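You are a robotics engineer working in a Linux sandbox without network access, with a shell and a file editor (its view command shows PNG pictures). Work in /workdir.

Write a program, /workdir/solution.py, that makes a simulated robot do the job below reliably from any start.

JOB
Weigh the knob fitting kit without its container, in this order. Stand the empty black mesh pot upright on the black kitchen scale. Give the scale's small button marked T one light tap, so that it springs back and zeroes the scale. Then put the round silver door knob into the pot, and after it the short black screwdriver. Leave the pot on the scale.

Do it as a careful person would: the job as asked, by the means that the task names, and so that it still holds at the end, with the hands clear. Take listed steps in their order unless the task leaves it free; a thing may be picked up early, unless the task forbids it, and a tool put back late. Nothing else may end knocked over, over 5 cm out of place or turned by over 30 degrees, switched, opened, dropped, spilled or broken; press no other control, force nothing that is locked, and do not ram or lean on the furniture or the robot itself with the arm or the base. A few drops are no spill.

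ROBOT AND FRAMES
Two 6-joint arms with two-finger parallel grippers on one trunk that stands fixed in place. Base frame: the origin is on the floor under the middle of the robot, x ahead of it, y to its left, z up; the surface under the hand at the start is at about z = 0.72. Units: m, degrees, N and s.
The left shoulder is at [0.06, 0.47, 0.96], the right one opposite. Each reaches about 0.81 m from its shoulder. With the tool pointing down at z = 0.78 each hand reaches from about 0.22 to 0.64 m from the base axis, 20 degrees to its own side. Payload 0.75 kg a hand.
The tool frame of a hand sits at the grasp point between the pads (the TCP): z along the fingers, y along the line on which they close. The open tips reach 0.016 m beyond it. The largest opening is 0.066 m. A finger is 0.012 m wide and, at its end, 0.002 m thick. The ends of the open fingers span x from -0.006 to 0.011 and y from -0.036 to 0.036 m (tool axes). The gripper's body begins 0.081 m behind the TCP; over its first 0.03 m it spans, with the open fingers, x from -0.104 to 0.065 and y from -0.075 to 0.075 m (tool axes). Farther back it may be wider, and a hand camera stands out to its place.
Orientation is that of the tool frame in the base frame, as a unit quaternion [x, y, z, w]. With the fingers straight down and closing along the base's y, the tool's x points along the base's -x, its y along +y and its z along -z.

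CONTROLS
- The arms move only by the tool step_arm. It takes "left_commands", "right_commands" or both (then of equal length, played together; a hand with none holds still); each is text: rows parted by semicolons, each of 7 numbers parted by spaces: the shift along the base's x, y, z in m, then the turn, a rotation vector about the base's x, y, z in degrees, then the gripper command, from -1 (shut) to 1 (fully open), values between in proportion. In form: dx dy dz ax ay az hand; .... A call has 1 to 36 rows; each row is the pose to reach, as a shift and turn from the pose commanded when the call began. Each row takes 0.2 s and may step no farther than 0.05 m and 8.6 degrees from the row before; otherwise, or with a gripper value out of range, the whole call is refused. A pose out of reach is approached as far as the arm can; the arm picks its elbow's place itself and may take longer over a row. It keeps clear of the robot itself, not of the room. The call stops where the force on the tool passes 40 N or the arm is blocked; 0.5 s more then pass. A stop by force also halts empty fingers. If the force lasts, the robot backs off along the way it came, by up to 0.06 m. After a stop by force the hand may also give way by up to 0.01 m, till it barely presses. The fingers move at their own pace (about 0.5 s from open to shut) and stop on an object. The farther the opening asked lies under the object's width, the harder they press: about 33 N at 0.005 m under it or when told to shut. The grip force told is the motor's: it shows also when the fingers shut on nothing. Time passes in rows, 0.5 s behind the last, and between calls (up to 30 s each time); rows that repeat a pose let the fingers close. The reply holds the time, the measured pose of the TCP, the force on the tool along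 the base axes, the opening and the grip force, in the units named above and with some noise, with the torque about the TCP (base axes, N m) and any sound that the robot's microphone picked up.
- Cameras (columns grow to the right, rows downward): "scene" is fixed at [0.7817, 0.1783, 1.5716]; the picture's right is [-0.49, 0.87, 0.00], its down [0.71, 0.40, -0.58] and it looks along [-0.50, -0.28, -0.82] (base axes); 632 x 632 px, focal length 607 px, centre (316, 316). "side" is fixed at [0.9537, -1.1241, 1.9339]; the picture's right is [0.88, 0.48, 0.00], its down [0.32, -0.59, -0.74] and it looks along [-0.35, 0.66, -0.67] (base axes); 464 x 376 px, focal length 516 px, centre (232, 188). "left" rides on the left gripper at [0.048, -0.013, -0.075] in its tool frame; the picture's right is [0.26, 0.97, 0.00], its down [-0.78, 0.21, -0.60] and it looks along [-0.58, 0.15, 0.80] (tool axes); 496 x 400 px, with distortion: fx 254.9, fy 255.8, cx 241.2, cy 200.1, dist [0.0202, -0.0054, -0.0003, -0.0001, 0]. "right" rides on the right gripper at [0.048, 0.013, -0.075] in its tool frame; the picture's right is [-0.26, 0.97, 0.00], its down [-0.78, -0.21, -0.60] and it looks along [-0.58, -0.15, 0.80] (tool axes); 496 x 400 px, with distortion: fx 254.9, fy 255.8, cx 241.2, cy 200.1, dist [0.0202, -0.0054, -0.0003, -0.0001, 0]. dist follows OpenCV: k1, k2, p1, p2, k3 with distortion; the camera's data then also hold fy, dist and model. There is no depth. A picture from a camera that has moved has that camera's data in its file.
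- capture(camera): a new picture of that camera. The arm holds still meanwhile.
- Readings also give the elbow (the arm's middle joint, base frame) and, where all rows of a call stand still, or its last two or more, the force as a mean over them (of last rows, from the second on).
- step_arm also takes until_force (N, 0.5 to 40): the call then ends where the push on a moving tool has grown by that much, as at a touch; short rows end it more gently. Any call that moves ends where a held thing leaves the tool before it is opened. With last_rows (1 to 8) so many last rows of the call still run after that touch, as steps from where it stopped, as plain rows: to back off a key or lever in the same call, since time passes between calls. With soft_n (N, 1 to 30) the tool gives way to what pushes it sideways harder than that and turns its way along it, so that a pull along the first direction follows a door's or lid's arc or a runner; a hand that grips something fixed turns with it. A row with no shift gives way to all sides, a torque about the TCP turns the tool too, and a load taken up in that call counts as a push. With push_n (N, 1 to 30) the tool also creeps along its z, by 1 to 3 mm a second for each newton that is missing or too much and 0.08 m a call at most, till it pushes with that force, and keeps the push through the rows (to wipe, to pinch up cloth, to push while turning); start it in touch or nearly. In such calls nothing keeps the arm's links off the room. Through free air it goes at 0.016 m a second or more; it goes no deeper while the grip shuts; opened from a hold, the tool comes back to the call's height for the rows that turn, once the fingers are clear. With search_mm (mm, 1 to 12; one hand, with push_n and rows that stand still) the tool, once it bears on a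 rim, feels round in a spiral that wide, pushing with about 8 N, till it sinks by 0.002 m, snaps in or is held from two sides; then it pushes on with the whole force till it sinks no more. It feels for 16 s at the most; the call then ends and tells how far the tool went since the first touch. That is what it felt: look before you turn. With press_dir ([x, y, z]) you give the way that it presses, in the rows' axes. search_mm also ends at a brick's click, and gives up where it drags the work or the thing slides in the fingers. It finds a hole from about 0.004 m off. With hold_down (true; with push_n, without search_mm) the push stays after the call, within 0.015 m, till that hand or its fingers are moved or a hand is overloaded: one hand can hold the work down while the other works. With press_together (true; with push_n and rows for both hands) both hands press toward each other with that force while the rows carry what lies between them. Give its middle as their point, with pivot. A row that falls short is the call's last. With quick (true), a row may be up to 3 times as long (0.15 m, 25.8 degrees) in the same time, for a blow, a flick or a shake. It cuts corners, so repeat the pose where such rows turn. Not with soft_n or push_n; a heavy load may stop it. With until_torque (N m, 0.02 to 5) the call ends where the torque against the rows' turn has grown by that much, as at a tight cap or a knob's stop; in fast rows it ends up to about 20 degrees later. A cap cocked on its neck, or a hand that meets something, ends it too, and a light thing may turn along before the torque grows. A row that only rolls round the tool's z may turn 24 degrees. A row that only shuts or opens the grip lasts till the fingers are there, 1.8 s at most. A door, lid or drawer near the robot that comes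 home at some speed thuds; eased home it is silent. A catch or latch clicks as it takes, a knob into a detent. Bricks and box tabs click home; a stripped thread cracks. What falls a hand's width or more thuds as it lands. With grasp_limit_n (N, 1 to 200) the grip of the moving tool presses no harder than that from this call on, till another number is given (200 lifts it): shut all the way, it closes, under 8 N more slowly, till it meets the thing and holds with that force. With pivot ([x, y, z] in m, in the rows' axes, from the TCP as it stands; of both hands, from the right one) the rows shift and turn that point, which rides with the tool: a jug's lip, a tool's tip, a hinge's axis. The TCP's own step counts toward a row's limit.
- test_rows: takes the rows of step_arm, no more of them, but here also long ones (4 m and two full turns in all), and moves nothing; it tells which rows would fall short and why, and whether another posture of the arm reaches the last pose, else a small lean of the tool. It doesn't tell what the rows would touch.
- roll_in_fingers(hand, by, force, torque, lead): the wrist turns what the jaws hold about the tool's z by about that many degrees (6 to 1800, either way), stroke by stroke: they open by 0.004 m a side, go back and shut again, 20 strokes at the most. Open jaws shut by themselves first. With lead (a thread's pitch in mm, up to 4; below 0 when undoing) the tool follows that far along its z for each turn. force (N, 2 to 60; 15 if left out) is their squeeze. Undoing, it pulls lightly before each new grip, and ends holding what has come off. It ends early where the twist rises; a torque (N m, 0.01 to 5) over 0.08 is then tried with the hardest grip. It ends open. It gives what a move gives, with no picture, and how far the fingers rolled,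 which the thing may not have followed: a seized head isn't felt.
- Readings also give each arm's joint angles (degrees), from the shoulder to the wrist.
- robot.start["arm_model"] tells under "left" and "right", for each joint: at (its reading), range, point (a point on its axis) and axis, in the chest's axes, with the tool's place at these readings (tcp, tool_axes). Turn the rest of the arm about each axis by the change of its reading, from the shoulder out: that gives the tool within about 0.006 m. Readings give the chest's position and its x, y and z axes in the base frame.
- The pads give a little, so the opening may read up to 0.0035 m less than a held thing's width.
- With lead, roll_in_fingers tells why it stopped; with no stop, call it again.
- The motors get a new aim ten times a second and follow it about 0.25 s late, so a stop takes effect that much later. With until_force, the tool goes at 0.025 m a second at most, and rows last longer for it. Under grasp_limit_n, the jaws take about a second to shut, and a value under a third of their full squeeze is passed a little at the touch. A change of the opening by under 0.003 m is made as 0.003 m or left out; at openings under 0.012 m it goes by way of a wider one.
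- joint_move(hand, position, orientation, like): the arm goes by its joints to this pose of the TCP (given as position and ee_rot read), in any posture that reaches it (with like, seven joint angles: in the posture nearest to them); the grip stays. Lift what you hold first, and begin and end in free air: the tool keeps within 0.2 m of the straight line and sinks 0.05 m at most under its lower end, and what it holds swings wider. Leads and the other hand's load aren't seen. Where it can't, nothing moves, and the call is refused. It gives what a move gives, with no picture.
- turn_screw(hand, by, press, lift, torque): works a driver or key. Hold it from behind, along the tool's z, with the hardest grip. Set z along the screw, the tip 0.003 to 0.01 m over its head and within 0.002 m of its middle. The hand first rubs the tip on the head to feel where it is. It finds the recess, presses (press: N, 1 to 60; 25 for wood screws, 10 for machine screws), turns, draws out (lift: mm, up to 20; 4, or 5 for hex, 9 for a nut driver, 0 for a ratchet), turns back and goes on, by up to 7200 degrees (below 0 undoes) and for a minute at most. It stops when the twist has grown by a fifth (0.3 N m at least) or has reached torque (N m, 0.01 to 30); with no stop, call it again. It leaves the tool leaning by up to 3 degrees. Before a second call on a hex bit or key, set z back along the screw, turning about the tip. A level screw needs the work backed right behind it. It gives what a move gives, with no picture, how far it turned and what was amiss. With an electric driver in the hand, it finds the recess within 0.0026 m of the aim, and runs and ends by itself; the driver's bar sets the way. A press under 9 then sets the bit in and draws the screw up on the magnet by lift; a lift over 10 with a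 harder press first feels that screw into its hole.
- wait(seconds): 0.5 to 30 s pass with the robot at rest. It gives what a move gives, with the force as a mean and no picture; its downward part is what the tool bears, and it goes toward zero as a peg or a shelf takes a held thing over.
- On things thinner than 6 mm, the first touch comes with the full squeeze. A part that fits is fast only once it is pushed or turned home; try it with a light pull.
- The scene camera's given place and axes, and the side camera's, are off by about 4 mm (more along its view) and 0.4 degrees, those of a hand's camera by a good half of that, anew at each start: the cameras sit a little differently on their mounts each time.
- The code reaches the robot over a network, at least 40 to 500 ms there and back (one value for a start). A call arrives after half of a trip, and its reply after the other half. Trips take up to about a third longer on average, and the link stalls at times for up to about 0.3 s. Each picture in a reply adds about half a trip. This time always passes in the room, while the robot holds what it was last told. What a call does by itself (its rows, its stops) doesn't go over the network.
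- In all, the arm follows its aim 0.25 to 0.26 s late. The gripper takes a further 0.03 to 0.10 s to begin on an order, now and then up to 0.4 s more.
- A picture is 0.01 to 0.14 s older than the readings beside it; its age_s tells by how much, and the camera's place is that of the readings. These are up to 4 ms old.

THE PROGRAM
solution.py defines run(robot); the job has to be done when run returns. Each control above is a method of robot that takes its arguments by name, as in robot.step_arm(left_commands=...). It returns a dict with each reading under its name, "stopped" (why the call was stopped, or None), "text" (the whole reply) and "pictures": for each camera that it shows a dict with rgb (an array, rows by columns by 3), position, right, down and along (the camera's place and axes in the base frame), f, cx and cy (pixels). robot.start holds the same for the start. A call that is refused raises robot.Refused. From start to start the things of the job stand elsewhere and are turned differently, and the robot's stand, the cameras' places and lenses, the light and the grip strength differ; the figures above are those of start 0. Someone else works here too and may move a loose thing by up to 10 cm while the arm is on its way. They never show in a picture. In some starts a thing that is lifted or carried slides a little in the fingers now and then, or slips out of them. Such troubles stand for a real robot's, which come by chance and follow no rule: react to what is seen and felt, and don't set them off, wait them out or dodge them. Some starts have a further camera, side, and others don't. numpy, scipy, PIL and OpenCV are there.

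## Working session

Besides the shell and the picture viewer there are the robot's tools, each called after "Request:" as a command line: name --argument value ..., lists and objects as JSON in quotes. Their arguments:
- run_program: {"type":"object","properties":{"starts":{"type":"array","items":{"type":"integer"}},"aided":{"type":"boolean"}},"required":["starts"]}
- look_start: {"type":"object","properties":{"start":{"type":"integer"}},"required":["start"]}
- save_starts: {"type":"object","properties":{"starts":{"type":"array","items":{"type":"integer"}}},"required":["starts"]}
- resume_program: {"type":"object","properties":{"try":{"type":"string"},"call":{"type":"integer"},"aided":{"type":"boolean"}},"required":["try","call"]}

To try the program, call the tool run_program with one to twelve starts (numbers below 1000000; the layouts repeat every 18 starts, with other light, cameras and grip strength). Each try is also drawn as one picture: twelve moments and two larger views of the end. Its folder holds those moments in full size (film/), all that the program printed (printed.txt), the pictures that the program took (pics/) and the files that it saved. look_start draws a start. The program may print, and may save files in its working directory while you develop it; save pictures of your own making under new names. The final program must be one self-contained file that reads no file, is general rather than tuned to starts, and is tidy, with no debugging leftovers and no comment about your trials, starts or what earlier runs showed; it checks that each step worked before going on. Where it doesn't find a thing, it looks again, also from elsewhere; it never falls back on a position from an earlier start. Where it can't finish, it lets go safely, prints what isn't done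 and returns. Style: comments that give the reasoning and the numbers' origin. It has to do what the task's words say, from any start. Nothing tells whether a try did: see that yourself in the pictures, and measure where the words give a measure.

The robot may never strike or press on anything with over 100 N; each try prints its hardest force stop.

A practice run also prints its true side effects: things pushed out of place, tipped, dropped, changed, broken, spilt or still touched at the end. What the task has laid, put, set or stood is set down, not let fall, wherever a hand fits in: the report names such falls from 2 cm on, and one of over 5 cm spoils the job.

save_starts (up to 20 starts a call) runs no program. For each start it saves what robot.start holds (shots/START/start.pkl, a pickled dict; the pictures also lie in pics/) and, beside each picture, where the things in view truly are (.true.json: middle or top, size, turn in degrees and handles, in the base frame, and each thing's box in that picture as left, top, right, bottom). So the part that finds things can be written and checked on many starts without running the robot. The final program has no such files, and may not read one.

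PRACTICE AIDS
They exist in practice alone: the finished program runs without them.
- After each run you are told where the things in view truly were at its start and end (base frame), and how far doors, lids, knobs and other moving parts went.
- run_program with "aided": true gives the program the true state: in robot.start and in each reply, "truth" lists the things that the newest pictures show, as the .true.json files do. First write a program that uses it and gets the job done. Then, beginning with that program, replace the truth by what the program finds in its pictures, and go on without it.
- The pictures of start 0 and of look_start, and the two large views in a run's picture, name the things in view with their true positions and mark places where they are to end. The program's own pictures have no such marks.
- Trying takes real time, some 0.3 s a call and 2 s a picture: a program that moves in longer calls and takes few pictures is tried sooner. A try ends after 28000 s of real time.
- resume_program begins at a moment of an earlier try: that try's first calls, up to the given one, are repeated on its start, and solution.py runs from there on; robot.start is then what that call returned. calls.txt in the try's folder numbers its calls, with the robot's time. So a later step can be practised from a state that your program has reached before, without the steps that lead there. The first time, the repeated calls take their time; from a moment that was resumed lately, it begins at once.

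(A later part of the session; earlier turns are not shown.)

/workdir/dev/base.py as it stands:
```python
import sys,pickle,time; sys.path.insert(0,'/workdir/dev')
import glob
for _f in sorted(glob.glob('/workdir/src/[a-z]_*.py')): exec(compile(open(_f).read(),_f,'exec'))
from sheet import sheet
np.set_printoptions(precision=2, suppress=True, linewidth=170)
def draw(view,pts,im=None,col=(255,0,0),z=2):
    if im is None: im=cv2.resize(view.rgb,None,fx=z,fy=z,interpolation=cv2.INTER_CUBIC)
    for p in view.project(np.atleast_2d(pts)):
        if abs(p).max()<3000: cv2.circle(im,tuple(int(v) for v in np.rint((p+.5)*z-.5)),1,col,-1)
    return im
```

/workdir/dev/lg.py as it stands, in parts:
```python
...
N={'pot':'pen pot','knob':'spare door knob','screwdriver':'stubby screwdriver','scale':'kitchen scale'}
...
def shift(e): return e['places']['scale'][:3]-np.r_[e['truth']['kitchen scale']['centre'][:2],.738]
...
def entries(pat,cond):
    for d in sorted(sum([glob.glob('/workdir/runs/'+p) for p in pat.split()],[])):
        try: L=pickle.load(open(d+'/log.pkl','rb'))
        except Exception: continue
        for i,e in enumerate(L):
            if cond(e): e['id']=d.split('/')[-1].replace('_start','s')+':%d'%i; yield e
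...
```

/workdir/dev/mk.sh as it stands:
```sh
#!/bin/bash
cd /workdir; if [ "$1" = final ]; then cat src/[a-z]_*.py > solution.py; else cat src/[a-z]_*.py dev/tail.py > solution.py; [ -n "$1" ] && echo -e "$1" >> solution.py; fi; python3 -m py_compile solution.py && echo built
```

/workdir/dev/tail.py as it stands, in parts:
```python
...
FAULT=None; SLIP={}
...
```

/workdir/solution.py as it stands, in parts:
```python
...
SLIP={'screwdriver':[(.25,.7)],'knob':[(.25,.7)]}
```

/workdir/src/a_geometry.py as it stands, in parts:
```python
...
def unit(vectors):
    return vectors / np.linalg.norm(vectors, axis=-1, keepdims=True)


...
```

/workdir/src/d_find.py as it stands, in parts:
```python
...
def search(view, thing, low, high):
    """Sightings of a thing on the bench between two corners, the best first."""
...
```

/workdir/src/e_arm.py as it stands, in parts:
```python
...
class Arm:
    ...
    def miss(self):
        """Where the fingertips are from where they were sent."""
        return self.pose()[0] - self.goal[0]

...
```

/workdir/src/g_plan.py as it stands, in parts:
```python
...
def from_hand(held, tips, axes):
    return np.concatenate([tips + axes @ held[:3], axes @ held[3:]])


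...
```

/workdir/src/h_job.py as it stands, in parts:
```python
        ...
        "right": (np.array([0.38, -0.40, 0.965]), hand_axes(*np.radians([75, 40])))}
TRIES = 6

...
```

Request:
run_program --starts '[1040,1041,1042,1043,1044,1045]' --aided true

```text
start 1040: the program ran to its end; ended at 387 s after 178 calls; force stops 0; side effects: none; picture: runs/030_start1040/film.png
truly, at the start (base frame, m): pen pot middle [0.448, -0.354, 0.769], turned -94.0 degrees; kitchen scale pan top [0.418, -0.05, 0.738], turned -90.0 degrees; kitchen scale tare button middle [0.314, -0.105, 0.739], slid to -0.0 (shut 0.0, open 0.002); spare door knob middle [0.388, 0.148, 0.734], turned 0.0 degrees; stubby screwdriver middle [0.376, 0.245, 0.736], turned 39.0 degrees; kitchen scale middle [0.4, -0.05, 0.729], turned -90.0 degrees; padded batten middle [0.7, 0.095, 0.743], turned -91.0 degrees
truly, at the end (base frame, m): pen pot middle [0.417, -0.05, 0.787], turned -87.0 degrees; kitchen scale pan top [0.418, -0.05, 0.738], turned -90.0 degrees; kitchen scale tare button middle [0.314, -0.105, 0.739], slid to -0.0 (shut 0.0, open 0.002); spare door knob middle [0.422, -0.06, 0.756], turned -76.0 degrees; stubby screwdriver middle [0.413, -0.044, 0.782], turned 97.0 degrees; cordless screwdriver middle [0.61, 0.436, 0.741], turned 8.0 degrees; screwdriver battery middle [0.621, 0.36, 0.741], turned 8.0 degrees; left door release clip middle [0.722, -0.565, 0.812], turned to -0.0 degrees (shut 0.0, open 16.0); padded batten middle [0.7, -0.265, 0.743], turned -89.0 degrees; kitchen scale middle [0.4, -0.05, 0.729], turned -90.0 degrees; left door panel middle [0.696, -0.175, 0.78], turned 1.0 degrees
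truly, parts that move: kitchen scale tare button slides from 0 (shut) to 2 (open) mm: -0 at the start, -0 to -0 on the way, -0 at the end; left door release clip turns from 0 (shut) to 16 (open) degrees: -0 at the start, -0 to -0 on the way, -0 at the end; screwdriver reverse button slides from 0 (shut) to 3 (open) mm: -0 at the start, -0 to -0 on the way, -0 at the end; screwdriver forward button slides from 0 (shut) to 3 (open) mm: -0 at the start, -0 to -0 on the way, -0 at the end; screwdriver bit holder turns from 0 (shut) to 360 (open) degrees: 0 at the start, 0 to 0 on the way, 0 at the end

start 1041: the program ran to its end; ended at 328 s after 182 calls; force stops 0; side effects: none; picture: runs/030_start1041/film.png
truly, at the start (base frame, m): pen pot middle [0.484, -0.364, 0.769], turned 82.0 degrees; kitchen scale pan top [0.468, -0.05, 0.738], turned -90.0 degrees; kitchen scale tare button middle [0.364, -0.105, 0.739], slid to -0.0 (shut 0.0, open 0.002); spare door knob middle [0.389, 0.254, 0.734], turned -69.0 degrees; stubby screwdriver middle [0.508, 0.213, 0.736], turned 131.0 degrees; kitchen scale middle [0.45, -0.05, 0.729], turned -90.0 degrees
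truly, at the end (base frame, m): pen pot middle [0.45, -0.034, 0.787], turned 74.0 degrees; kitchen scale pan top [0.468, -0.05, 0.738], turned -90.0 degrees; kitchen scale tare button middle [0.364, -0.105, 0.739], slid to -0.0 (shut 0.0, open 0.002); spare door knob middle [0.437, -0.045, 0.756], turned -7.0 degrees; stubby screwdriver middle [0.45, -0.028, 0.781], turned 85.0 degrees; cordless screwdriver middle [0.661, 0.436, 0.741], turned 8.0 degrees; screwdriver battery middle [0.671, 0.36, 0.741], turned 8.0 degrees; screwdriver bit holder middle [0.647, 0.53, 0.741], turned to 0.0 degrees (shut 0.0, open 360.0); kitchen scale middle [0.45, -0.05, 0.729], turned -90.0 degrees
truly, parts that move: kitchen scale tare button slides from 0 (shut) to 2 (open) mm: -0 at the start, -0 to -0 on the way, -0 at the end; screwdriver bit holder turns from 0 (shut) to 360 (open) degrees: 0 at the start, 0 to 0 on the way, 0 at the end; screwdriver reverse button slides from 0 (shut) to 3 (open) mm: -0 at the start, -0 to -0 on the way, -0 at the end; screwdriver forward button slides from 0 (shut) to 3 (open) mm: -0 at the start, -0 to -0 on the way, -0 at the end; left door release clip turns from 0 (shut) to 16 (open) degrees: -0 at the start, -0 to -0 on the way, -0 at the end

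start 1042: the program ran to its end; ended at 340 s after 184 calls; force stops 0; side effects: none; picture: runs/030_start1042/film.png
truly, at the start (base frame, m): pen pot middle [0.559, -0.325, 0.769], turned 151.0 degrees; kitchen scale pan top [0.518, -0.05, 0.738], turned -90.0 degrees; kitchen scale tare button middle [0.414, -0.105, 0.739], slid to -0.0 (shut 0.0, open 0.002); spare door knob middle [0.511, 0.211, 0.734], turned 131.0 degrees; stubby screwdriver middle [0.583, 0.291, 0.736], turned 154.0 degrees; kitchen scale middle [0.5, -0.05, 0.729], turned -90.0 degrees
truly, at the end (base frame, m): pen pot middle [0.503, -0.032, 0.787], turned 142.0 degrees; kitchen scale pan top [0.518, -0.05, 0.738], turned -90.0 degrees; kitchen scale tare button middle [0.414, -0.105, 0.739], slid to -0.0 (shut 0.0, open 0.002); spare door knob middle [0.51, -0.05, 0.756], turned 71.0 degrees; stubby screwdriver middle [0.503, -0.026, 0.781], turned 103.0 degrees; cordless screwdriver middle [0.711, 0.436, 0.741], turned 8.0 degrees; screwdriver battery middle [0.721, 0.36, 0.741], turned 8.0 degrees
truly, parts that move: kitchen scale tare button slides from 0 (shut) to 2 (open) mm: -0 at the start, -0 to -0 on the way, -0 at the end; screwdriver reverse button slides from 0 (shut) to 3 (open) mm: -0 at the start, -0 to -0 on the way, -0 at the end; screwdriver forward button slides from 0 (shut) to 3 (open) mm: -0 at the start, -0 to -0 on the way, -0 at the end; left door release clip turns from 0 (shut) to 16 (open) degrees: -0 at the start, -0 to -0 on the way, -0 at the end; screwdriver bit holder turns from 0 (shut) to 360 (open) degrees: 0 at the start, 0 to 0 on the way, 0 at the end

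start 1043: the program ran to its end; ended at 340 s after 183 calls; force stops 0; side effects: none; picture: runs/030_start1043/film.png
truly, at the start (base frame, m): pen pot middle [0.373, -0.368, 0.769], turned -94.0 degrees; kitchen scale pan top [0.418, -0.05, 0.738], turned -90.0 degrees; kitchen scale tare button middle [0.314, -0.105, 0.739], slid to -0.0 (shut 0.0, open 0.002); spare door knob middle [0.384, 0.258, 0.734], turned -50.0 degrees; stubby screwdriver middle [0.375, 0.101, 0.736], turned -91.0 degrees; kitchen scale middle [0.4, -0.05, 0.729], turned -90.0 degrees; padded batten middle [0.7, 0.095, 0.743], turned -91.0 degrees
truly, at the end (base frame, m): pen pot middle [0.415, -0.05, 0.787], turned -88.0 degrees; kitchen scale pan top [0.418, -0.05, 0.738], turned -90.0 degrees; kitchen scale tare button middle [0.314, -0.105, 0.739], slid to -0.0 (shut 0.0, open 0.002); spare door knob middle [0.421, -0.057, 0.756], turned 0.0 degrees; stubby screwdriver middle [0.417, -0.043, 0.782], turned 78.0 degrees; cordless screwdriver middle [0.611, 0.436, 0.741], turned 8.0 degrees; screwdriver battery middle [0.621, 0.36, 0.741], turned 8.0 degrees; left door release clip middle [0.722, -0.565, 0.812], turned to -0.0 degrees (shut 0.0, open 16.0); padded batten middle [0.7, -0.265, 0.743], turned -89.0 degrees; kitchen scale middle [0.4, -0.05, 0.729], turned -90.0 degrees
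truly, parts that move: kitchen scale tare button slides from 0 (shut) to 2 (open) mm: -0 at the start, -0 to -0 on the way, -0 at the end; left door release clip turns from 0 (shut) to 16 (open) degrees: -0 at the start, -0 to -0 on the way, -0 at the end; screwdriver reverse button slides from 0 (shut) to 3 (open) mm: -0 at the start, -0 to -0 on the way, -0 at the end; screwdriver forward button slides from 0 (shut) to 3 (open) mm: -0 at the start, -0 to -0 on the way, -0 at the end; screwdriver bit holder turns from 0 (shut) to 360 (open) degrees: 0 at the start, 0 to 0 on the way, 0 at the end

start 1044: the program ran to its end; ended at 350 s after 179 calls; force stops 0; side effects: none; picture: runs/030_start1044/film.png
truly, at the start (base frame, m): pen pot middle [0.513, -0.312, 0.769], turned -76.0 degrees; kitchen scale pan top [0.468, -0.1, 0.738], turned -90.0 degrees; kitchen scale tare button middle [0.364, -0.155, 0.739], slid to -0.0 (shut 0.0, open 0.002); spare door knob middle [0.522, 0.129, 0.734], turned 123.0 degrees; stubby screwdriver middle [0.395, 0.149, 0.736], turned -160.0 degrees; kitchen scale middle [0.45, -0.1, 0.729], turned -90.0 degrees
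truly, at the end (base frame, m): pen pot middle [0.457, -0.082, 0.787], turned -85.0 degrees; kitchen scale pan top [0.468, -0.101, 0.738], turned -89.0 degrees; kitchen scale tare button middle [0.365, -0.157, 0.739], slid to -0.0 (shut 0.0, open 0.002); spare door knob middle [0.457, -0.094, 0.756], turned 121.0 degrees; stubby screwdriver middle [0.46, -0.075, 0.778], turned 131.0 degrees; cordless screwdriver middle [0.661, 0.386, 0.741], turned 8.0 degrees; screwdriver battery middle [0.671, 0.31, 0.741], turned 8.0 degrees; kitchen scale middle [0.45, -0.102, 0.729], turned -89.0 degrees; sponge middle [0.45, 0.74, 0.736]
truly, parts that move: kitchen scale tare button slides from 0 (shut) to 2 (open) mm: -0 at the start, -0 to -0 on the way, -0 at the end; screwdriver bit holder turns from 0 (shut) to 360 (open) degrees: 0 at the start, 0 to 0 on the way, 0 at the end; screwdriver reverse button slides from 0 (shut) to 3 (open) mm: -0 at the start, -0 to -0 on the way, -0 at the end; screwdriver forward button slides from 0 (shut) to 3 (open) mm: -0 at the start, -0 to -0 on the way, -0 at the end

start 1045: the program ran to its end; ended at 553 s after 249 calls; force stops 0; side effects: none; picture: runs/030_start1045/film.png
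truly, at the start (base frame, m): pen pot middle [0.447, -0.16, 0.769], turned 10.0 degrees; kitchen scale pan top [0.468, 0.0, 0.738], turned -90.0 degrees; kitchen scale tare button middle [0.364, -0.055, 0.739], slid to -0.0 (shut 0.0, open 0.002); spare door knob middle [0.358, 0.274, 0.734], turned -78.0 degrees; stubby screwdriver middle [0.496, 0.202, 0.736], turned 42.0 degrees; kitchen scale middle [0.45, 0.0, 0.729], turned -90.0 degrees
truly, at the end (base frame, m): pen pot middle [0.475, -0.003, 0.787], turned -24.0 degrees; kitchen scale pan top [0.468, 0.0, 0.738], turned -90.0 degrees; kitchen scale tare button middle [0.364, -0.055, 0.739], slid to -0.0 (shut 0.0, open 0.002); spare door knob middle [0.476, -0.007, 0.756], turned -131.0 degrees; stubby screwdriver middle [0.47, -0.001, 0.782], turned 177.0 degrees; screwdriver battery middle [0.671, 0.41, 0.741], turned 8.0 degrees; cordless screwdriver middle [0.66, 0.486, 0.741], turned 8.0 degrees; left door release clip middle [0.772, -0.515, 0.812], turned to -0.0 degrees (shut 0.0, open 16.0)
truly, parts that move: kitchen scale tare button slides from 0 (shut) to 2 (open) mm: -0 at the start, -0 to -0 on the way, -0 at the end; screwdriver reverse button slides from 0 (shut) to 3 (open) mm: -0 at the start, -0 to -0 on the way, -0 at the end; left door release clip turns from 0 (shut) to 16 (open) degrees: -0 at the start, -0 to -0 on the way, -0 at the end; screwdriver forward button slides from 0 (shut) to 3 (open) mm: -0 at the start, -0 to -0 on the way, -0 at the end; screwdriver bit holder turns from 0 (shut) to 360 (open) degrees: 0 at the start, 0 to 0 on the way, 0 at the end
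```

```bash
cd /workdir && cat > dev/s2.sh <<'E'
#!/bin/bash
# s2.sh RUNGLOB : recovery story
for d in /workdir/runs/$1; do echo "== $(basename $d) $(cat $d/printed.txt | head -3)"; grep -E "SLIP|FAULT|SETBACK|STOPPED|find_by_change|STALL|NONE|REFUSED|plan_grasp|grip 0.0" $d/o.txt | awk '/SLIP|FAULT|SETBACK/{f=1} f' | sed 's/  */ /g; s/miss.*//' | cut -c1-110; done
E
chmod +x dev/s2.sh; dev/s2.sh '030_*'
```

```text
== 030_start1040 
 87 183.5 SLIP knob row 13 of 23
 88 189.0 SETBACK the knob slipped out of the hand
 95 200.8 find_by_change 4 views None None (0.8s)
 97 215.4 plan_grasp lean 18 width 15.8 (0.9s)
106 229.8 grip 0.0 -> 14.2 
129 272.9 plan_grasp lean 24 width 34.3 (0.5s)
138 290.1 grip 0.0 -> 34.5 
140 291.3 SLIP screwdriver row 11 of 28
141 297.8 SETBACK the screwdriver slipped out of the hand
148 311.8 find_by_change 4 views None None (7.1s)
150 331.2 plan_grasp lean 24 width 34.3 
159 349.4 grip 0.0 -> 33.9 
== 030_start1041 
 86 157.9 SLIP knob row 14 of 23
 87 163.2 SETBACK the knob slipped out of the hand
 94 173.6 find_by_change 4 views [ 36. 100. -18.] [ 0.3 2.8 -0. ] a0 tilt0 (0.8s)
 96 181.5 plan_grasp lean 24 width 15.8 
106 194.6 grip 0.0 -> 14.3 
128 231.2 plan_grasp lean 12 width 34.3 
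141 246.0 grip 0.0 -> 33.2 
143 247.0 SLIP screwdriver row 10 of 30
147 256.0 SETBACK the screwdriver slipped out of the hand
154 268.8 find_by_change 4 views None None (7.1s)
156 287.1 plan_grasp lean 6 width 34.3 
165 298.8 grip 0.0 -> 33.5 
== 030_start1042 
 92 167.5 SLIP knob row 9 of 23
 93 172.9 SETBACK the knob slipped out of the hand
100 184.1 find_by_change 4 views None None (0.8s)
102 196.3 plan_grasp lean 24 width 15.8 (1.0s)
111 209.6 grip 0.0 -> 14.2 
134 247.2 plan_grasp lean 10 width 34.3 
143 258.6 grip 0.0 -> 33.9 
145 259.5 SLIP screwdriver row 7 of 26
146 265.4 SETBACK the screwdriver slipped out of the hand
153 277.9 find_by_change 4 views None None (7.1s)
155 296.3 plan_grasp lean 8 width 34.3 
164 307.4 grip 0.0 -> 34.2 
== 030_start1043 
 88 160.3 SLIP knob row 14 of 24
 89 165.8 SETBACK the knob slipped out of the hand
 96 175.9 find_by_change 4 views None None (0.9s)
 98 188.0 plan_grasp lean 30 width 15.8 (0.5s)
107 199.5 grip 0.0 -> 14.3 
129 235.0 plan_grasp lean 16 width 34.3 
138 247.7 grip 0.0 -> 33.9 
140 248.6 SLIP screwdriver row 8 of 33
143 257.4 SETBACK the screwdriver slipped out of the hand
150 272.0 find_by_change 4 views [ 43. 121. 1.] [-0.6 1.5 -4. ] a10 tilt25 (7.0s)
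154 272.0 find_by_change 4 views [ 42. 120. 1.] [-1.6 0.5 -4. ] a10 tilt25 (6.6s)
156 293.5 sight NONE screwdriver s0.48 v1.00 [-2.7 -2.5 -4. ] a15 tilt25 [close_in] (0.6s)
156 293.5 plan_grasp lean 8 width 34.3 
165 307.2 grip 0.0 -> 33.6 
== 030_start1044 
 86 164.9 SLIP knob row 14 of 24
 87 170.7 SETBACK the knob slipped out of the hand
 94 181.8 find_by_change 4 views None None (0.9s)
 96 194.5 plan_grasp lean 24 width 15.8 (0.7s)
105 206.6 grip 0.0 -> 14.3 
127 244.1 plan_grasp lean 8 width 34.3 (0.6s)
136 257.6 grip 0.0 -> 32.8 
138 258.6 SLIP screwdriver row 24 of 35
139 266.3 SETBACK the screwdriver slipped out of the hand
146 278.8 find_by_change 4 views [-38. 74. 16.] [0.6 3.9 3.5] a10 tilt114 (6.9s)
150 278.8 find_by_change 4 views [-38. 74. 16.] [0.6 3.9 3.5] a10 tilt114 (7.3s)
152 301.6 plan_grasp lean 36 width 34.3 
154 307.3 sight NONE screwdriver s0.45 v1.00 [2.1 1.7 2.7] a7 tilt114 [close_in] (0.7s)
161 315.1 grip 0.0 -> 30.7 
== 030_start1045 
 86 177.5 SLIP knob row 7 of 23
 88 184.0 SETBACK the knob slipped out of the hand
 95 195.8 find_by_change 4 views None None (0.8s)
 97 209.4 sight NONE knob s0.13 v1.00 [ 0.7 -6.2 4.2] a0 tilt109 [close_in] 
 99 215.1 plan_grasp lean 8 width 32.0 (2.9s)
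108 233.1 grip 0.0 -> 29.7 
130 276.0 plan_grasp lean 24 width 34.3 (0.5s)
139 293.1 grip 0.0 -> 34.5 
141 294.4 SLIP screwdriver row 15 of 27
142 300.6 SETBACK the screwdriver slipped out of the hand
149 313.4 find_by_change 4 views [19. 96. 12.] [ 0.2 -0.2 6. ] a19 tilt22 (6.6s)
153 313.4 find_by_change 4 views [18. 97. 11.] [-0.8 0.8 5.1] a18 tilt22 (6.4s)
155 337.3 plan_grasp lean 20 width 34.3 
157 344.3 sight NONE screwdriver s0.33 v0.67 [-2. 0.5 7.5] a17 tilt22 [close_in] (0.5s)
164 352.7 grip 0.0 -> 34.7 
165 354.8 STOPPED take<put_in stopped in row 2 (left hand): the held thing left the tool; the commanded pose i
165 354.8 SETBACK the left arm stopped in row 2 (left hand): the held thing left the tool; the commanded pose 
166 356.2 STOPPED stopped in row 1 (left hand): the held thing left the tool; the commanded pose is now the me
174 370.0 find_by_change 4 views None None (6.5s)
176 388.8 plan_grasp lean 16 width 34.3 (0.5s)
185 404.2 grip 0.0 -> 34.5 
187 406.6 STOPPED travel<put_in stopped in row 1 (left hand): the held thing left the tool; the commanded pose
187 406.6 SETBACK the left arm stopped in row 1 (left hand): the held thing left the tool; the commanded pose 
196 422.6 find_by_change 4 views None None (6.6s)
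198 441.6 plan_grasp lean 16 width 34.3 
207 456.9 grip 0.0 -> 34.8 
209 460.5 STOPPED travel<put_in stopped in row 5 (left hand): the held thing left the tool; the commanded pose
209 460.5 SETBACK the left arm stopped in row 5 (left hand): the held thing left the tool; the commanded pose 
218 475.8 find_by_change 4 views None None (6.6s)
220 495.0 plan_grasp lean 16 width 34.3 
229 510.2 grip 0.0 -> 34.8 
```

```bash
cd /workdir && awk '$1>=155 && $1<=232' runs/030_start1045/o.txt | grep -v " pic \| search \|sight scale\|sight pot\|knob_in" | sed 's/  */ /g' | cut -c1-210 | grep -v "follow l 1 rows" | head -60; grep -n " 16[3-6] \| 18[5-7] " runs/030_start1045/calls.txt | cut -c1-300; ls runs/030_start1045
```

```text
155 337.3 sight screwdriver s0.57 v1.00 [ 0.1 -1.2 4.5] a18 tilt22 [close_in] 
155 337.3 plan_grasp lean 20 width 34.3 
156 344.3 follow l 25 rows miss [ 0.3 1.4 -1.1] w49.9 travel 
157 344.3 sight NONE screwdriver s0.33 v0.67 [-2. 0.5 7.5] a17 tilt22 [close_in] (0.5s)
164 352.7 grip 0.0 -> 34.7 miss [1.8 0. 0.2] 
165 354.8 STOPPED take<put_in stopped in row 2 (left hand): the held thing left the tool; the commanded pose is now the measured one
165 354.8 SETBACK the left arm stopped in row 2 (left hand): the held thing left the tool; the commanded pose is now the measured one
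166 356.2 STOPPED stopped in row 1 (left hand): the held thing left the tool; the commanded pose is now the measured one
168 362.6 follow l 21 rows miss [-0.9 0.1 1.5] w66.0 travel 
169 362.6 same_reading True 
170 370.0 follow l 27 rows miss [ 0.8 0.6 -0.1] w66.0 park 
174 370.0 find_by_change 4 views None None (6.5s)
175 388.8 follow l 27 rows miss [-0.3 -0.3 0.6] w66.0 travel 
176 388.8 sight screwdriver s0.86 v1.00 [ 1.2 0.4 -0.1] a3 tilt22 [close_in] (0.6s)
176 388.8 plan_grasp lean 16 width 34.3 (0.5s)
177 395.7 follow l 22 rows miss [-0.7 0.6 0.9] w49.9 travel 
178 395.7 sight screwdriver s0.72 v1.00 [-1.2 0. -1.6] a3 tilt22 [close_in] (0.6s)
185 404.2 grip 0.0 -> 34.5 miss [ 0.7 0.5 -0.3] 
186 405.4 follow l 2 rows miss [ 1.5 -1.1 1.3] w35.2 take 
186 405.4 plan_drop tip-knob [-20.1 4.3] lean 45 fall 28 
187 406.6 STOPPED travel<put_in stopped in row 1 (left hand): the held thing left the tool; the commanded pose is now the measured one
187 406.6 SETBACK the left arm stopped in row 1 (left hand): the held thing left the tool; the commanded pose is now the measured one
190 415.2 follow l 17 rows miss [0.3 0. 0.5] w66.0 travel 
191 415.2 same_reading True 
192 422.6 follow l 27 rows miss [-0.8 -0.2 -0.5] w66.0 park 
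196 422.6 find_by_change 4 views None None (6.6s)
197 441.6 follow l 27 rows miss [ 0.2 -0. 0.5] w66.0 travel 
198 441.6 sight screwdriver s0.87 v1.00 [ 0.4 -0.3 -0.6] a1 tilt0 [close_in] (0.6s)
198 441.6 plan_grasp lean 16 width 34.3 
199 448.5 follow l 22 rows miss [-0.5 -1.1 0.6] w49.9 travel 
200 448.5 sight screwdriver s0.75 v1.00 [-3.5 -1.5 0.5] a1 tilt0 [close_in] (0.6s)
207 456.9 grip 0.0 -> 34.8 miss [ 0.3 -0.2 -0.6] 
208 458.1 follow l 2 rows miss [0.8 0.2 0.5] w34.8 take 
208 458.1 plan_drop tip-knob [ 2.2 21.7] lean 45 fall 28 
209 460.5 STOPPED travel<put_in stopped in row 5 (left hand): the held thing left the tool; the commanded pose is now the measured one
209 460.5 SETBACK the left arm stopped in row 5 (left hand): the held thing left the tool; the commanded pose is now the measured one
212 468.2 follow l 17 rows miss [-0. -0.3 -0.2] w66.0 travel 
213 468.2 same_reading True 
214 475.8 follow l 27 rows miss [-0.9 1.9 -0.7] w66.0 park 
218 475.8 find_by_change 4 views None None (6.6s)
219 495.0 follow l 27 rows miss [0.4 1. 0. ] w66.0 travel 
220 495.0 sight screwdriver s0.80 v1.00 [-2.5 -0.5 -0.6] a1 tilt0 [close_in] 
220 495.0 plan_grasp lean 16 width 34.3 
221 501.8 follow l 23 rows miss [ 0.5 -0.1 0.2] w49.9 travel 
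222 501.8 sight screwdriver s0.75 v1.00 [-3.2 -1. 0. ] a1 tilt0 [close_in] 
229 510.2 grip 0.0 -> 34.8 miss [-0.4 -0.6 -0.1] 
230 511.4 follow l 2 rows miss [ 1.1 -0.5 0.5] w34.8 take 
230 511.4 plan_drop tip-knob [-20.1 4.3] lean 45 fall 28 
232 522.3 follow l 46 rows miss [-1.7 -0.1 -6.1] w34.8 travel 
calls.txt
film
film.png
joints.pkl
log.pkl
o.txt
pics
printed.txt
solution.py
```

```bash
cd /workdir && cat > dev/a61.py <<'E'
import glob,re
n={}
for d in sorted(glob.glob('runs/*')):
    try: o=[re.sub(' +',' ',l.strip()) for l in open(d+'/o.txt')]
    except Exception: continue
    if int(d[5:8])<12 or d[5:8] in('026','027','028'): continue
    last=None
    for i,l in enumerate(o):
        m=re.search(r'grip 0.0 -> ([\d.]+)',l)
        if m and float(m[1])>1:
            w=float(m[1]); k='pot' if w<6 else 'knob' if w<20 else 'sd'; n[k]=n.get(k,0)+1; last=(i,k,w,float(l.split()[1]))
        if 'SLIP' in l or 'FAULT' in l: last=None
        if last and ('left the tool' in l or 'slipped' in l):
            pg=[x for x in o[:last[0]] if 'plan_grasp' in x or 'plan_pinch' in x][-1]
            ws=[re.search(r' w([\d.]+)',x)[1] for x in o[last[0]:i] if ' follow ' in x]
            print(d[5:],last[1],last[2],ws,'dt %.1f'%(float(l.split()[1])-last[3]),re.search(r'lean \d+',pg)[0],re.search(r'row \d+',l)[0] if 'row' in l else 'quiet',l.split()[3][:12]); last=None
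print(n)
E
python3 dev/a61.py
```

```text
013_start11 sd 34.3 ['34.3'] dt 3.5 lean 16 row 8 travel<carry
013_start13 sd 33.9 ['35.1'] dt 2.5 lean 8 row 1 travel<carry
021_start1024 sd 33.7 [] dt 2.0 lean 10 row 2 take<put_in
021_start1032 knob 14.3 ['1.3'] dt 2.1 lean 12 row 1 travel<put_i
023_start4 sd 34.6 ['36.4'] dt 4.0 lean 12 row 6 travel<put_i
023_start6 knob 14.5 ['14.4'] dt 3.4 lean 12 row 6 put_in
024_start2 sd 34.5 ['34.5'] dt 3.6 lean 16 row 5 put_in
024_start5 pot 3.4 ['3.4'] dt 3.5 lean 20 row 3 stand_pot
025_start37 sd 35.2 ['35.2'] dt 4.2 lean 16 row 10 travel<put_i
030_start1045 sd 34.7 [] dt 2.1 lean 20 row 2 take<put_in
030_start1045 sd 34.5 ['35.2'] dt 2.4 lean 16 row 1 travel<put_i
030_start1045 sd 34.8 ['34.8'] dt 3.6 lean 16 row 5 travel<put_i
{'pot': 73, 'knob': 79, 'sd': 83}
```

```bash
cd /workdir && cat > dev/a62.py <<'E'
exec(open('/workdir/dev/lg.py').read())
seen=set(); R={}
for e in entries(sys.argv[1],lambda e:e['tag'].startswith('undist') and e.get('loads') and e['truth']):
    for s,(name,held,(tips,axes)) in e['loads'].items():
        key=(e['id'].split(':')[0],name,tuple(held.round(4)))
        if key in seen or N[name] not in e['truth']: continue
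        seen.add(key); t=e['truth'][N[name]]; d=shift(e)*[1,1,0]
        p=from_hand(held,tips,axes)
        if name=='screwdriver': mine=p[:3]-.004*p[3:]; true=np.array(t['handles'][0])+d; ax=unit(np.array(t['centre'])-t['handles'][0])
        else: mine=p[:3]+p[3:]*t['size'][2]*0+p[3:]*(.014 if name=='knob' else .049); true=np.array(t['centre'])+d; ax=p[3:]
        v=(true-mine)@axes*1e3
        if np.linalg.norm(v)<40: R.setdefault(name,[]).append((key[0],v,np.degrees(np.arctan2(*(ax@axes)[[2,0]])-np.arctan2(*held[3:][[2,0]]))))
for k,v in R.items():
    A=np.array([[*x[1],x[2]] for x in v]); print(k,len(A),'median',np.median(A,0),'sd',A.std(0))
    for x in v:
        if np.linalg.norm(x[1]-np.median(A[:,:3],0))>4.5 or abs(x[2]-np.median(A[:,3]))>8: print('   ',x[0],x[1].round(1),'%.0f'%x[2])
E
OMP_NUM_THREADS=1 python3 dev/a62.py '01[6-9]_* 02[0-4]_* 029_* 030_*'
```

```text
pot 55 median [-0.99 -1.93 -0.84  0.  ] sd [1.89 1.48 3.48 0.  ]
    017s16 [-1.9 -1.6  6.3] 0
    018s23 [-1.8  0.2  4.8] 0
    018s26 [-3.  -3.  11.8] 0
    018s27 [-2.7 -5.3 -3.6] 0
    018s30 [-7.4 -1.9 -4.1] 0
    022s1032 [ 4.1 -5.3 11.7] 0
    024s2 [-2.3 -2.6  4.2] 0
    024s3 [-1.5 -1.7 12.6] 0
knob 52 median [-0.42 -0.43  0.26  0.  ] sd [1.44 1.15 2.78 0.  ]
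    017s16 [2.6 1.4 7.5] -0
    018s33 [ 0.6 -0.8  7.3] 0
    021s31 [-2.1  2.8 -6.1] 0
    023s1033 [ 2.9 -2.3 -5.8] 0
    024s3 [ 0.5 -0.5  7.4] 0
    030s1045 [-0.1 -0.5 -6.3] -0
screwdriver 51 median [ 0.69 -0.19 -2.83 -5.97] sd [  2.12   1.14   2.87 108.39]
    017s19 [ 0.7  0.4 -2. ] 9
    017s20 [-2.  -0.2  2.1] 9
    017s21 [-0.3 -2.8 -6.5] -4
    018s23 [1.8 0.8 0.3] -352
    018s24 [-1.3 -0.7  2.9] 10
    018s29 [ 2.3  0.9 -1.3] 9
    018s30 [ 4.8 -1.5 -3.1] 10
    021s1005 [ 6.2  0.6 -6.4] -7
    021s1010 [-0.1 -1.4  2.3] 8
    021s1012 [-5.1 -1.2 -1.5] -6
    021s1018 [ 1.4  1.2 -2.8] -353
    021s1032 [ 1.1 -0.4 -1.2] 11
    021s1033 [ 2.   0.5 -7.8] -6
    021s1035 [ 3.6  0.5 -9.9] -4
    021s1036 [ 0.1  2.6 -3.8] 6
    021s31 [-3.9  2.7 -0.9] -9
    022s1 [1.9 0.5 1.3] 12
    022s1018 [-0.2  2.  -4. ] -353
    022s1032 [1.8 0.  1.7] 11
    022s9 [ 3.9 -1.9 -6.5] -8
    023s1 [ 2.1  0.7 -0.4] 9
    023s1018 [ 1.2  1.2 -3.2] -352
    023s4 [ 3.6 -1.1 -6.4] -6
    023s6 [-1.3 -0.2 -2.5] 8
    024s2 [ 0.4 -1.2 -6.3] 6
    024s3 [ 0.8 -1.  -7.7] 2
    024s5 [-2.4 -0.8  1.1] 353
    029s37 [ 0.7  0.1 -1.2] 9
    030s1045 [-0.4  0.8  1.5] 8
```

```bash
cd /workdir; sed -i 's/^TRIES = 6/TRIES = 10/' src/h_job.py; dev/mk.sh "SLIP={'screwdriver':[(.55,.75)],'knob':[(.62,.8)]}
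TRIES=4"
```

```text
built
```

Request:
run_program --starts '[1046,1047,1048,1049,1050,1051,1052,1053]' --aided true

```text
start 1046: the program ran to its end; ended at 281 s after 150 calls; force stops 0; side effects: none; picture: runs/031_start1046/film.png
truly, at the start (base frame, m): pen pot middle [0.391, -0.299, 0.769], turned -30.0 degrees; kitchen scale pan top [0.468, -0.1, 0.738], turned -90.0 degrees; kitchen scale tare button middle [0.364, -0.155, 0.739], slid to -0.0 (shut 0.0, open 0.002); spare door knob middle [0.396, 0.099, 0.734], turned -78.0 degrees; stubby screwdriver middle [0.498, 0.168, 0.736], turned -100.0 degrees; kitchen scale middle [0.45, -0.1, 0.729], turned -90.0 degrees
truly, at the end (base frame, m): pen pot middle [0.457, -0.084, 0.787], turned -45.0 degrees; kitchen scale pan top [0.468, -0.1, 0.738], turned -90.0 degrees; kitchen scale tare button middle [0.364, -0.155, 0.739], slid to -0.0 (shut 0.0, open 0.002); spare door knob middle [0.465, -0.098, 0.756], turned -30.0 degrees; stubby screwdriver middle [0.46, -0.089, 0.787], turned 174.0 degrees; cordless screwdriver middle [0.661, 0.386, 0.741], turned 8.0 degrees; screwdriver battery middle [0.671, 0.31, 0.741], turned 8.0 degrees; kitchen scale middle [0.45, -0.1, 0.729], turned -90.0 degrees; sponge middle [0.45, 0.74, 0.736]
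truly, parts that move: kitchen scale tare button slides from 0 (shut) to 2 (open) mm: -0 at the start, -0 to -0 on the way, -0 at the end; screwdriver forward button slides from 0 (shut) to 3 (open) mm: -0 at the start, -0 to -0 on the way, -0 at the end; screwdriver bit holder turns from 0 (shut) to 360 (open) degrees: 0 at the start, 0 to 0 on the way, 0 at the end; screwdriver reverse button slides from 0 (shut) to 3 (open) mm: -0 at the start, -0 to -0 on the way, -0 at the end

start 1047: the program ran to its end; ended at 321 s after 168 calls; force stops 0; side effects: none; picture: runs/031_start1047/film.png
truly, at the start (base frame, m): pen pot middle [0.445, -0.189, 0.769], turned -102.0 degrees; kitchen scale pan top [0.468, 0.0, 0.738], turned -90.0 degrees; kitchen scale tare button middle [0.364, -0.055, 0.739], slid to -0.0 (shut 0.0, open 0.002); spare door knob middle [0.361, 0.203, 0.734], turned 148.0 degrees; stubby screwdriver middle [0.416, 0.304, 0.736], turned -123.0 degrees; kitchen scale middle [0.45, 0.0, 0.729], turned -90.0 degrees
truly, at the end (base frame, m): pen pot middle [0.47, -0.008, 0.787], turned -147.0 degrees; kitchen scale pan top [0.468, 0.0, 0.738], turned -90.0 degrees; kitchen scale tare button middle [0.364, -0.055, 0.739], slid to -0.0 (shut 0.0, open 0.002); spare door knob middle [0.448, 0.046, 0.757], turned 148.0 degrees; stubby screwdriver middle [0.416, 0.304, 0.736], turned -123.0 degrees; screwdriver battery middle [0.671, 0.41, 0.741], turned 8.0 degrees; cordless screwdriver middle [0.661, 0.486, 0.741], turned 8.0 degrees; left door release clip middle [0.772, -0.515, 0.812], turned to -0.0 degrees (shut 0.0, open 16.0)
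truly, parts that move: kitchen scale tare button slides from 0 (shut) to 2 (open) mm: -0 at the start, -0 to -0 on the way, -0 at the end; screwdriver forward button slides from 0 (shut) to 3 (open) mm: -0 at the start, -0 to -0 on the way, -0 at the end; left door release clip turns from 0 (shut) to 16 (open) degrees: -0 at the start, -0 to -0 on the way, -0 at the end; screwdriver reverse button slides from 0 (shut) to 3 (open) mm: -0 at the start, -0 to -0 on the way, -0 at the end; screwdriver bit holder turns from 0 (shut) to 360 (open) degrees: 0 at the start, 0 to 0 on the way, 0 at the end
Not done: putting the knob in, putting the screwdriver in (the fingers missed the knob).

start 1048: the program ran to its end; ended at 436 s after 208 calls; force stops 0; side effects: none; picture: runs/031_start1048/film.png
truly, at the start (base frame, m): pen pot middle [0.549, -0.177, 0.769], turned -118.0 degrees; kitchen scale pan top [0.518, 0.0, 0.738], turned -90.0 degrees; kitchen scale tare button middle [0.414, -0.055, 0.739], slid to -0.0 (shut 0.0, open 0.002); spare door knob middle [0.496, 0.216, 0.734], turned 30.0 degrees; stubby screwdriver middle [0.572, 0.288, 0.736], turned -178.0 degrees; kitchen scale middle [0.5, 0.0, 0.729], turned -90.0 degrees
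truly, at the end (base frame, m): pen pot middle [0.511, 0.019, 0.787], turned -148.0 degrees; kitchen scale pan top [0.518, 0.0, 0.738], turned -90.0 degrees; kitchen scale tare button middle [0.414, -0.055, 0.739], slid to -0.0 (shut 0.0, open 0.002); spare door knob middle [0.529, 0.013, 0.756], turned -40.0 degrees; stubby screwdriver middle [0.513, 0.022, 0.788], turned 169.0 degrees; screwdriver battery middle [0.721, 0.41, 0.741], turned 8.0 degrees; cordless screwdriver middle [0.711, 0.486, 0.741], turned 8.0 degrees
truly, parts that move: kitchen scale tare button slides from 0 (shut) to 2 (open) mm: -0 at the start, -0 to -0 on the way, -0 at the end; screwdriver bit holder turns from 0 (shut) to 360 (open) degrees: 0 at the start, 0 to 0 on the way, 0 at the end; screwdriver reverse button slides from 0 (shut) to 3 (open) mm: -0 at the start, -0 to -0 on the way, -0 at the end; screwdriver forward button slides from 0 (shut) to 3 (open) mm: -0 at the start, -0 to -0 on the way, -0 at the end; left door release clip turns from 0 (shut) to 16 (open) degrees: -0 at the start, -0 to -0 on the way, -0 at the end

start 1049: the program ran to its end; ended at 321 s after 178 calls; force stops 0; side effects: none; picture: runs/031_start1049/film.png
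truly, at the start (base frame, m): pen pot middle [0.564, -0.327, 0.769], turned 130.0 degrees; kitchen scale pan top [0.518, -0.05, 0.738], turned -90.0 degrees; kitchen scale tare button middle [0.414, -0.105, 0.739], slid to -0.0 (shut 0.0, open 0.002); spare door knob middle [0.517, 0.239, 0.734], turned 33.0 degrees; stubby screwdriver middle [0.571, 0.125, 0.736], turned 72.0 degrees; kitchen scale middle [0.5, -0.05, 0.729], turned -90.0 degrees
truly, at the end (base frame, m): pen pot middle [0.512, -0.036, 0.787], turned 136.0 degrees; kitchen scale pan top [0.518, -0.05, 0.738], turned -90.0 degrees; kitchen scale tare button middle [0.414, -0.105, 0.739], slid to -0.0 (shut 0.0, open 0.002); spare door knob middle [0.503, -0.033, 0.756], turned 15.0 degrees; stubby screwdriver middle [0.515, -0.035, 0.777], turned 94.0 degrees; cordless screwdriver middle [0.71, 0.436, 0.741], turned 8.0 degrees; screwdriver battery middle [0.721, 0.36, 0.741], turned 8.0 degrees; screwdriver bit holder middle [0.697, 0.53, 0.741], turned to 0.0 degrees (shut 0.0, open 360.0)
truly, parts that move: kitchen scale tare button slides from 0 (shut) to 2 (open) mm: -0 at the start, -0 to -0 on the way, -0 at the end; screwdriver bit holder turns from 0 (shut) to 360 (open) degrees: 0 at the start, 0 to 0 on the way, 0 at the end; screwdriver reverse button slides from 0 (shut) to 3 (open) mm: -0 at the start, -0 to -0 on the way, -0 at the end; screwdriver forward button slides from 0 (shut) to 3 (open) mm: -0 at the start, -0 to -0 on the way, -0 at the end; left door release clip turns from 0 (shut) to 16 (open) degrees: -0 at the start, -0 to -0 on the way, -0 at the end

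start 1050: the program ran to its end; ended at 323 s after 183 calls; force stops 0; side effects: none; picture: runs/031_start1050/film.png
truly, at the start (base frame, m): pen pot middle [0.435, -0.363, 0.769], turned -102.0 degrees; kitchen scale pan top [0.418, -0.05, 0.738], turned -90.0 degrees; kitchen scale tare button middle [0.314, -0.105, 0.739], slid to -0.0 (shut 0.0, open 0.002); spare door knob middle [0.375, 0.152, 0.734], turned -43.0 degrees; stubby screwdriver middle [0.439, 0.142, 0.736], turned 77.0 degrees; kitchen scale middle [0.4, -0.05, 0.729], turned -90.0 degrees
truly, at the end (base frame, m): pen pot middle [0.423, -0.057, 0.787], turned -84.0 degrees; kitchen scale pan top [0.418, -0.05, 0.738], turned -90.0 degrees; kitchen scale tare button middle [0.314, -0.105, 0.739], slid to -0.0 (shut 0.0, open 0.002); spare door knob middle [0.437, -0.07, 0.756], turned 19.0 degrees; stubby screwdriver middle [0.437, -0.058, 0.788], turned 104.0 degrees; screwdriver reverse button middle [0.607, 0.458, 0.763], slid to -0.0 (shut 0.0, open 0.003); screwdriver forward button middle [0.604, 0.48, 0.763], slid to -0.0 (shut 0.0, open 0.003); cordless screwdriver middle [0.611, 0.436, 0.741], turned 8.0 degrees; screwdriver battery middle [0.621, 0.36, 0.741], turned 8.0 degrees; screwdriver bit holder middle [0.597, 0.53, 0.741], turned to 0.0 degrees (shut 0.0, open 360.0); left door release clip middle [0.722, -0.565, 0.812], turned to -0.0 degrees (shut 0.0, open 16.0); padded batten middle [0.7, -0.265, 0.743], turned -89.0 degrees; kitchen scale middle [0.4, -0.05, 0.729], turned -90.0 degrees; left door panel middle [0.696, -0.175, 0.78], turned 1.0 degrees
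truly, parts that move: kitchen scale tare button slides from 0 (shut) to 2 (open) mm: -0 at the start, -0 to -0 on the way, -0 at the end; screwdriver reverse button slides from 0 (shut) to 3 (open) mm: -0 at the start, -0 to -0 on the way, -0 at the end; screwdriver forward button slides from 0 (shut) to 3 (open) mm: -0 at the start, -0 to -0 on the way, -0 at the end; screwdriver bit holder turns from 0 (shut) to 360 (open) degrees: 0 at the start, 0 to 0 on the way, 0 at the end; left door release clip turns from 0 (shut) to 16 (open) degrees: -0 at the start, -0 to -0 on the way, -0 at the end

start 1051: the program ran to its end; ended at 375 s after 186 calls; force stops 0; side effects: none; picture: runs/031_start1051/film.png
truly, at the start (base frame, m): pen pot middle [0.367, -0.243, 0.769], turned -23.0 degrees; kitchen scale pan top [0.418, -0.05, 0.738], turned -90.0 degrees; kitchen scale tare button middle [0.314, -0.105, 0.739], slid to -0.0 (shut 0.0, open 0.002); spare door knob middle [0.315, 0.226, 0.734], turned 78.0 degrees; stubby screwdriver middle [0.442, 0.267, 0.736], turned 166.0 degrees; kitchen scale middle [0.4, -0.05, 0.729], turned -90.0 degrees; left door panel middle [0.696, -0.175, 0.78], turned 1.0 degrees; screwdriver battery middle [0.621, 0.36, 0.741], turned 8.0 degrees
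truly, at the end (base frame, m): pen pot middle [0.419, -0.053, 0.787], turned -41.0 degrees; kitchen scale pan top [0.418, -0.05, 0.738], turned -90.0 degrees; kitchen scale tare button middle [0.314, -0.105, 0.739], slid to -0.0 (shut 0.0, open 0.002); spare door knob middle [0.412, -0.049, 0.756], turned -46.0 degrees; stubby screwdriver middle [0.423, -0.047, 0.782], turned 87.0 degrees; cordless screwdriver middle [0.611, 0.436, 0.741], turned 8.0 degrees; screwdriver battery middle [0.621, 0.36, 0.741], turned 8.0 degrees; left door release clip middle [0.722, -0.565, 0.812], turned to -0.0 degrees (shut 0.0, open 16.0); padded batten middle [0.7, -0.265, 0.743], turned -89.0 degrees; kitchen scale middle [0.4, -0.05, 0.729], turned -90.0 degrees; left door panel middle [0.696, -0.175, 0.78], turned 1.0 degrees
truly, parts that move: kitchen scale tare button slides from 0 (shut) to 2 (open) mm: -0 at the start, -0 to -0 on the way, -0 at the end; screwdriver bit holder turns from 0 (shut) to 360 (open) degrees: 0 at the start, 0 to 0 on the way, 0 at the end; left door release clip turns from 0 (shut) to 16 (open) degrees: -0 at the start, -0 to -0 on the way, -0 at the end; screwdriver reverse button slides from 0 (shut) to 3 (open) mm: -0 at the start, -0 to -0 on the way, -0 at the end; screwdriver forward button slides from 0 (shut) to 3 (open) mm: -0 at the start, -0 to -0 on the way, -0 at the end

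start 1052: the program ran to its end; ended at 381 s after 193 calls; force stops 0; side effects: none; picture: runs/031_start1052/film.png
truly, at the start (base frame, m): pen pot middle [0.497, -0.346, 0.769], turned 95.0 degrees; kitchen scale pan top [0.468, -0.05, 0.738], turned -90.0 degrees; kitchen scale tare button middle [0.364, -0.105, 0.739], slid to -0.0 (shut 0.0, open 0.002); spare door knob middle [0.398, 0.166, 0.734], turned 4.0 degrees; stubby screwdriver middle [0.484, 0.237, 0.736], turned 112.0 degrees; kitchen scale middle [0.45, -0.05, 0.729], turned -90.0 degrees
truly, at the end (base frame, m): pen pot middle [0.458, -0.034, 0.787], turned 34.0 degrees; kitchen scale pan top [0.468, -0.05, 0.738], turned -90.0 degrees; kitchen scale tare button middle [0.364, -0.105, 0.739], slid to -0.0 (shut 0.0, open 0.002); spare door knob middle [0.457, -0.034, 0.756], turned 46.0 degrees; stubby screwdriver middle [0.458, -0.033, 0.778], turned 162.0 degrees; cordless screwdriver middle [0.66, 0.436, 0.741], turned 8.0 degrees; screwdriver battery middle [0.671, 0.36, 0.741], turned 8.0 degrees; kitchen scale middle [0.45, -0.05, 0.729], turned -90.0 degrees
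truly, parts that move: kitchen scale tare button slides from 0 (shut) to 2 (open) mm: -0 at the start, -0 to -0 on the way, -0 at the end; screwdriver bit holder turns from 0 (shut) to 360 (open) degrees: 0 at the start, 0 to 0 on the way, 0 at the end; screwdriver reverse button slides from 0 (shut) to 3 (open) mm: -0 at the start, -0 to -0 on the way, -0 at the end; screwdriver forward button slides from 0 (shut) to 3 (open) mm: -0 at the start, -0 to -0 on the way, -0 at the end

start 1053: the program ran to its end; ended at 349 s after 181 calls; force stops 0; side effects: none; picture: runs/031_start1053/film.png
truly, at the start (base frame, m): pen pot middle [0.418, -0.283, 0.769], turned -35.0 degrees; kitchen scale pan top [0.468, -0.1, 0.738], turned -90.0 degrees; kitchen scale tare button middle [0.364, -0.155, 0.739], slid to -0.0 (shut 0.0, open 0.002); spare door knob middle [0.523, 0.058, 0.734], turned -23.0 degrees; stubby screwdriver middle [0.479, 0.213, 0.736], turned -133.0 degrees; kitchen scale middle [0.45, -0.1, 0.729], turned -90.0 degrees
truly, at the end (base frame, m): pen pot middle [0.456, -0.088, 0.787], turned -50.0 degrees; kitchen scale pan top [0.468, -0.1, 0.738], turned -90.0 degrees; kitchen scale tare button middle [0.364, -0.155, 0.739], slid to -0.0 (shut 0.0, open 0.002); spare door knob middle [0.454, -0.094, 0.756], turned -10.0 degrees; stubby screwdriver middle [0.455, -0.088, 0.778], turned 104.0 degrees; screwdriver reverse button middle [0.657, 0.408, 0.763], slid to -0.0 (shut 0.0, open 0.003); screwdriver forward button middle [0.654, 0.43, 0.763], slid to -0.0 (shut 0.0, open 0.003); cordless screwdriver middle [0.661, 0.386, 0.741], turned 8.0 degrees; screwdriver bit holder middle [0.647, 0.48, 0.741],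 turned to 0.0 degrees (shut 0.0, open 360.0); screwdriver battery middle [0.671, 0.31, 0.741], turned 8.0 degrees; kitchen scale middle [0.45, -0.1, 0.729], turned -90.0 degrees; sponge middle [0.45, 0.74, 0.736]
truly, parts that move: kitchen scale tare button slides from 0 (shut) to 2 (open) mm: -0 at the start, -0 to -0 on the way, -0 at the end; screwdriver forward button slides from 0 (shut) to 3 (open) mm: -0 at the start, -0 to -0 on the way, -0 at the end; screwdriver reverse button slides from 0 (shut) to 3 (open) mm: -0 at the start, -0 to -0 on the way, -0 at the end; screwdriver bit holder turns from 0 (shut) to 360 (open) degrees: 0 at the start, 0 to 0 on the way, 0 at the end
```

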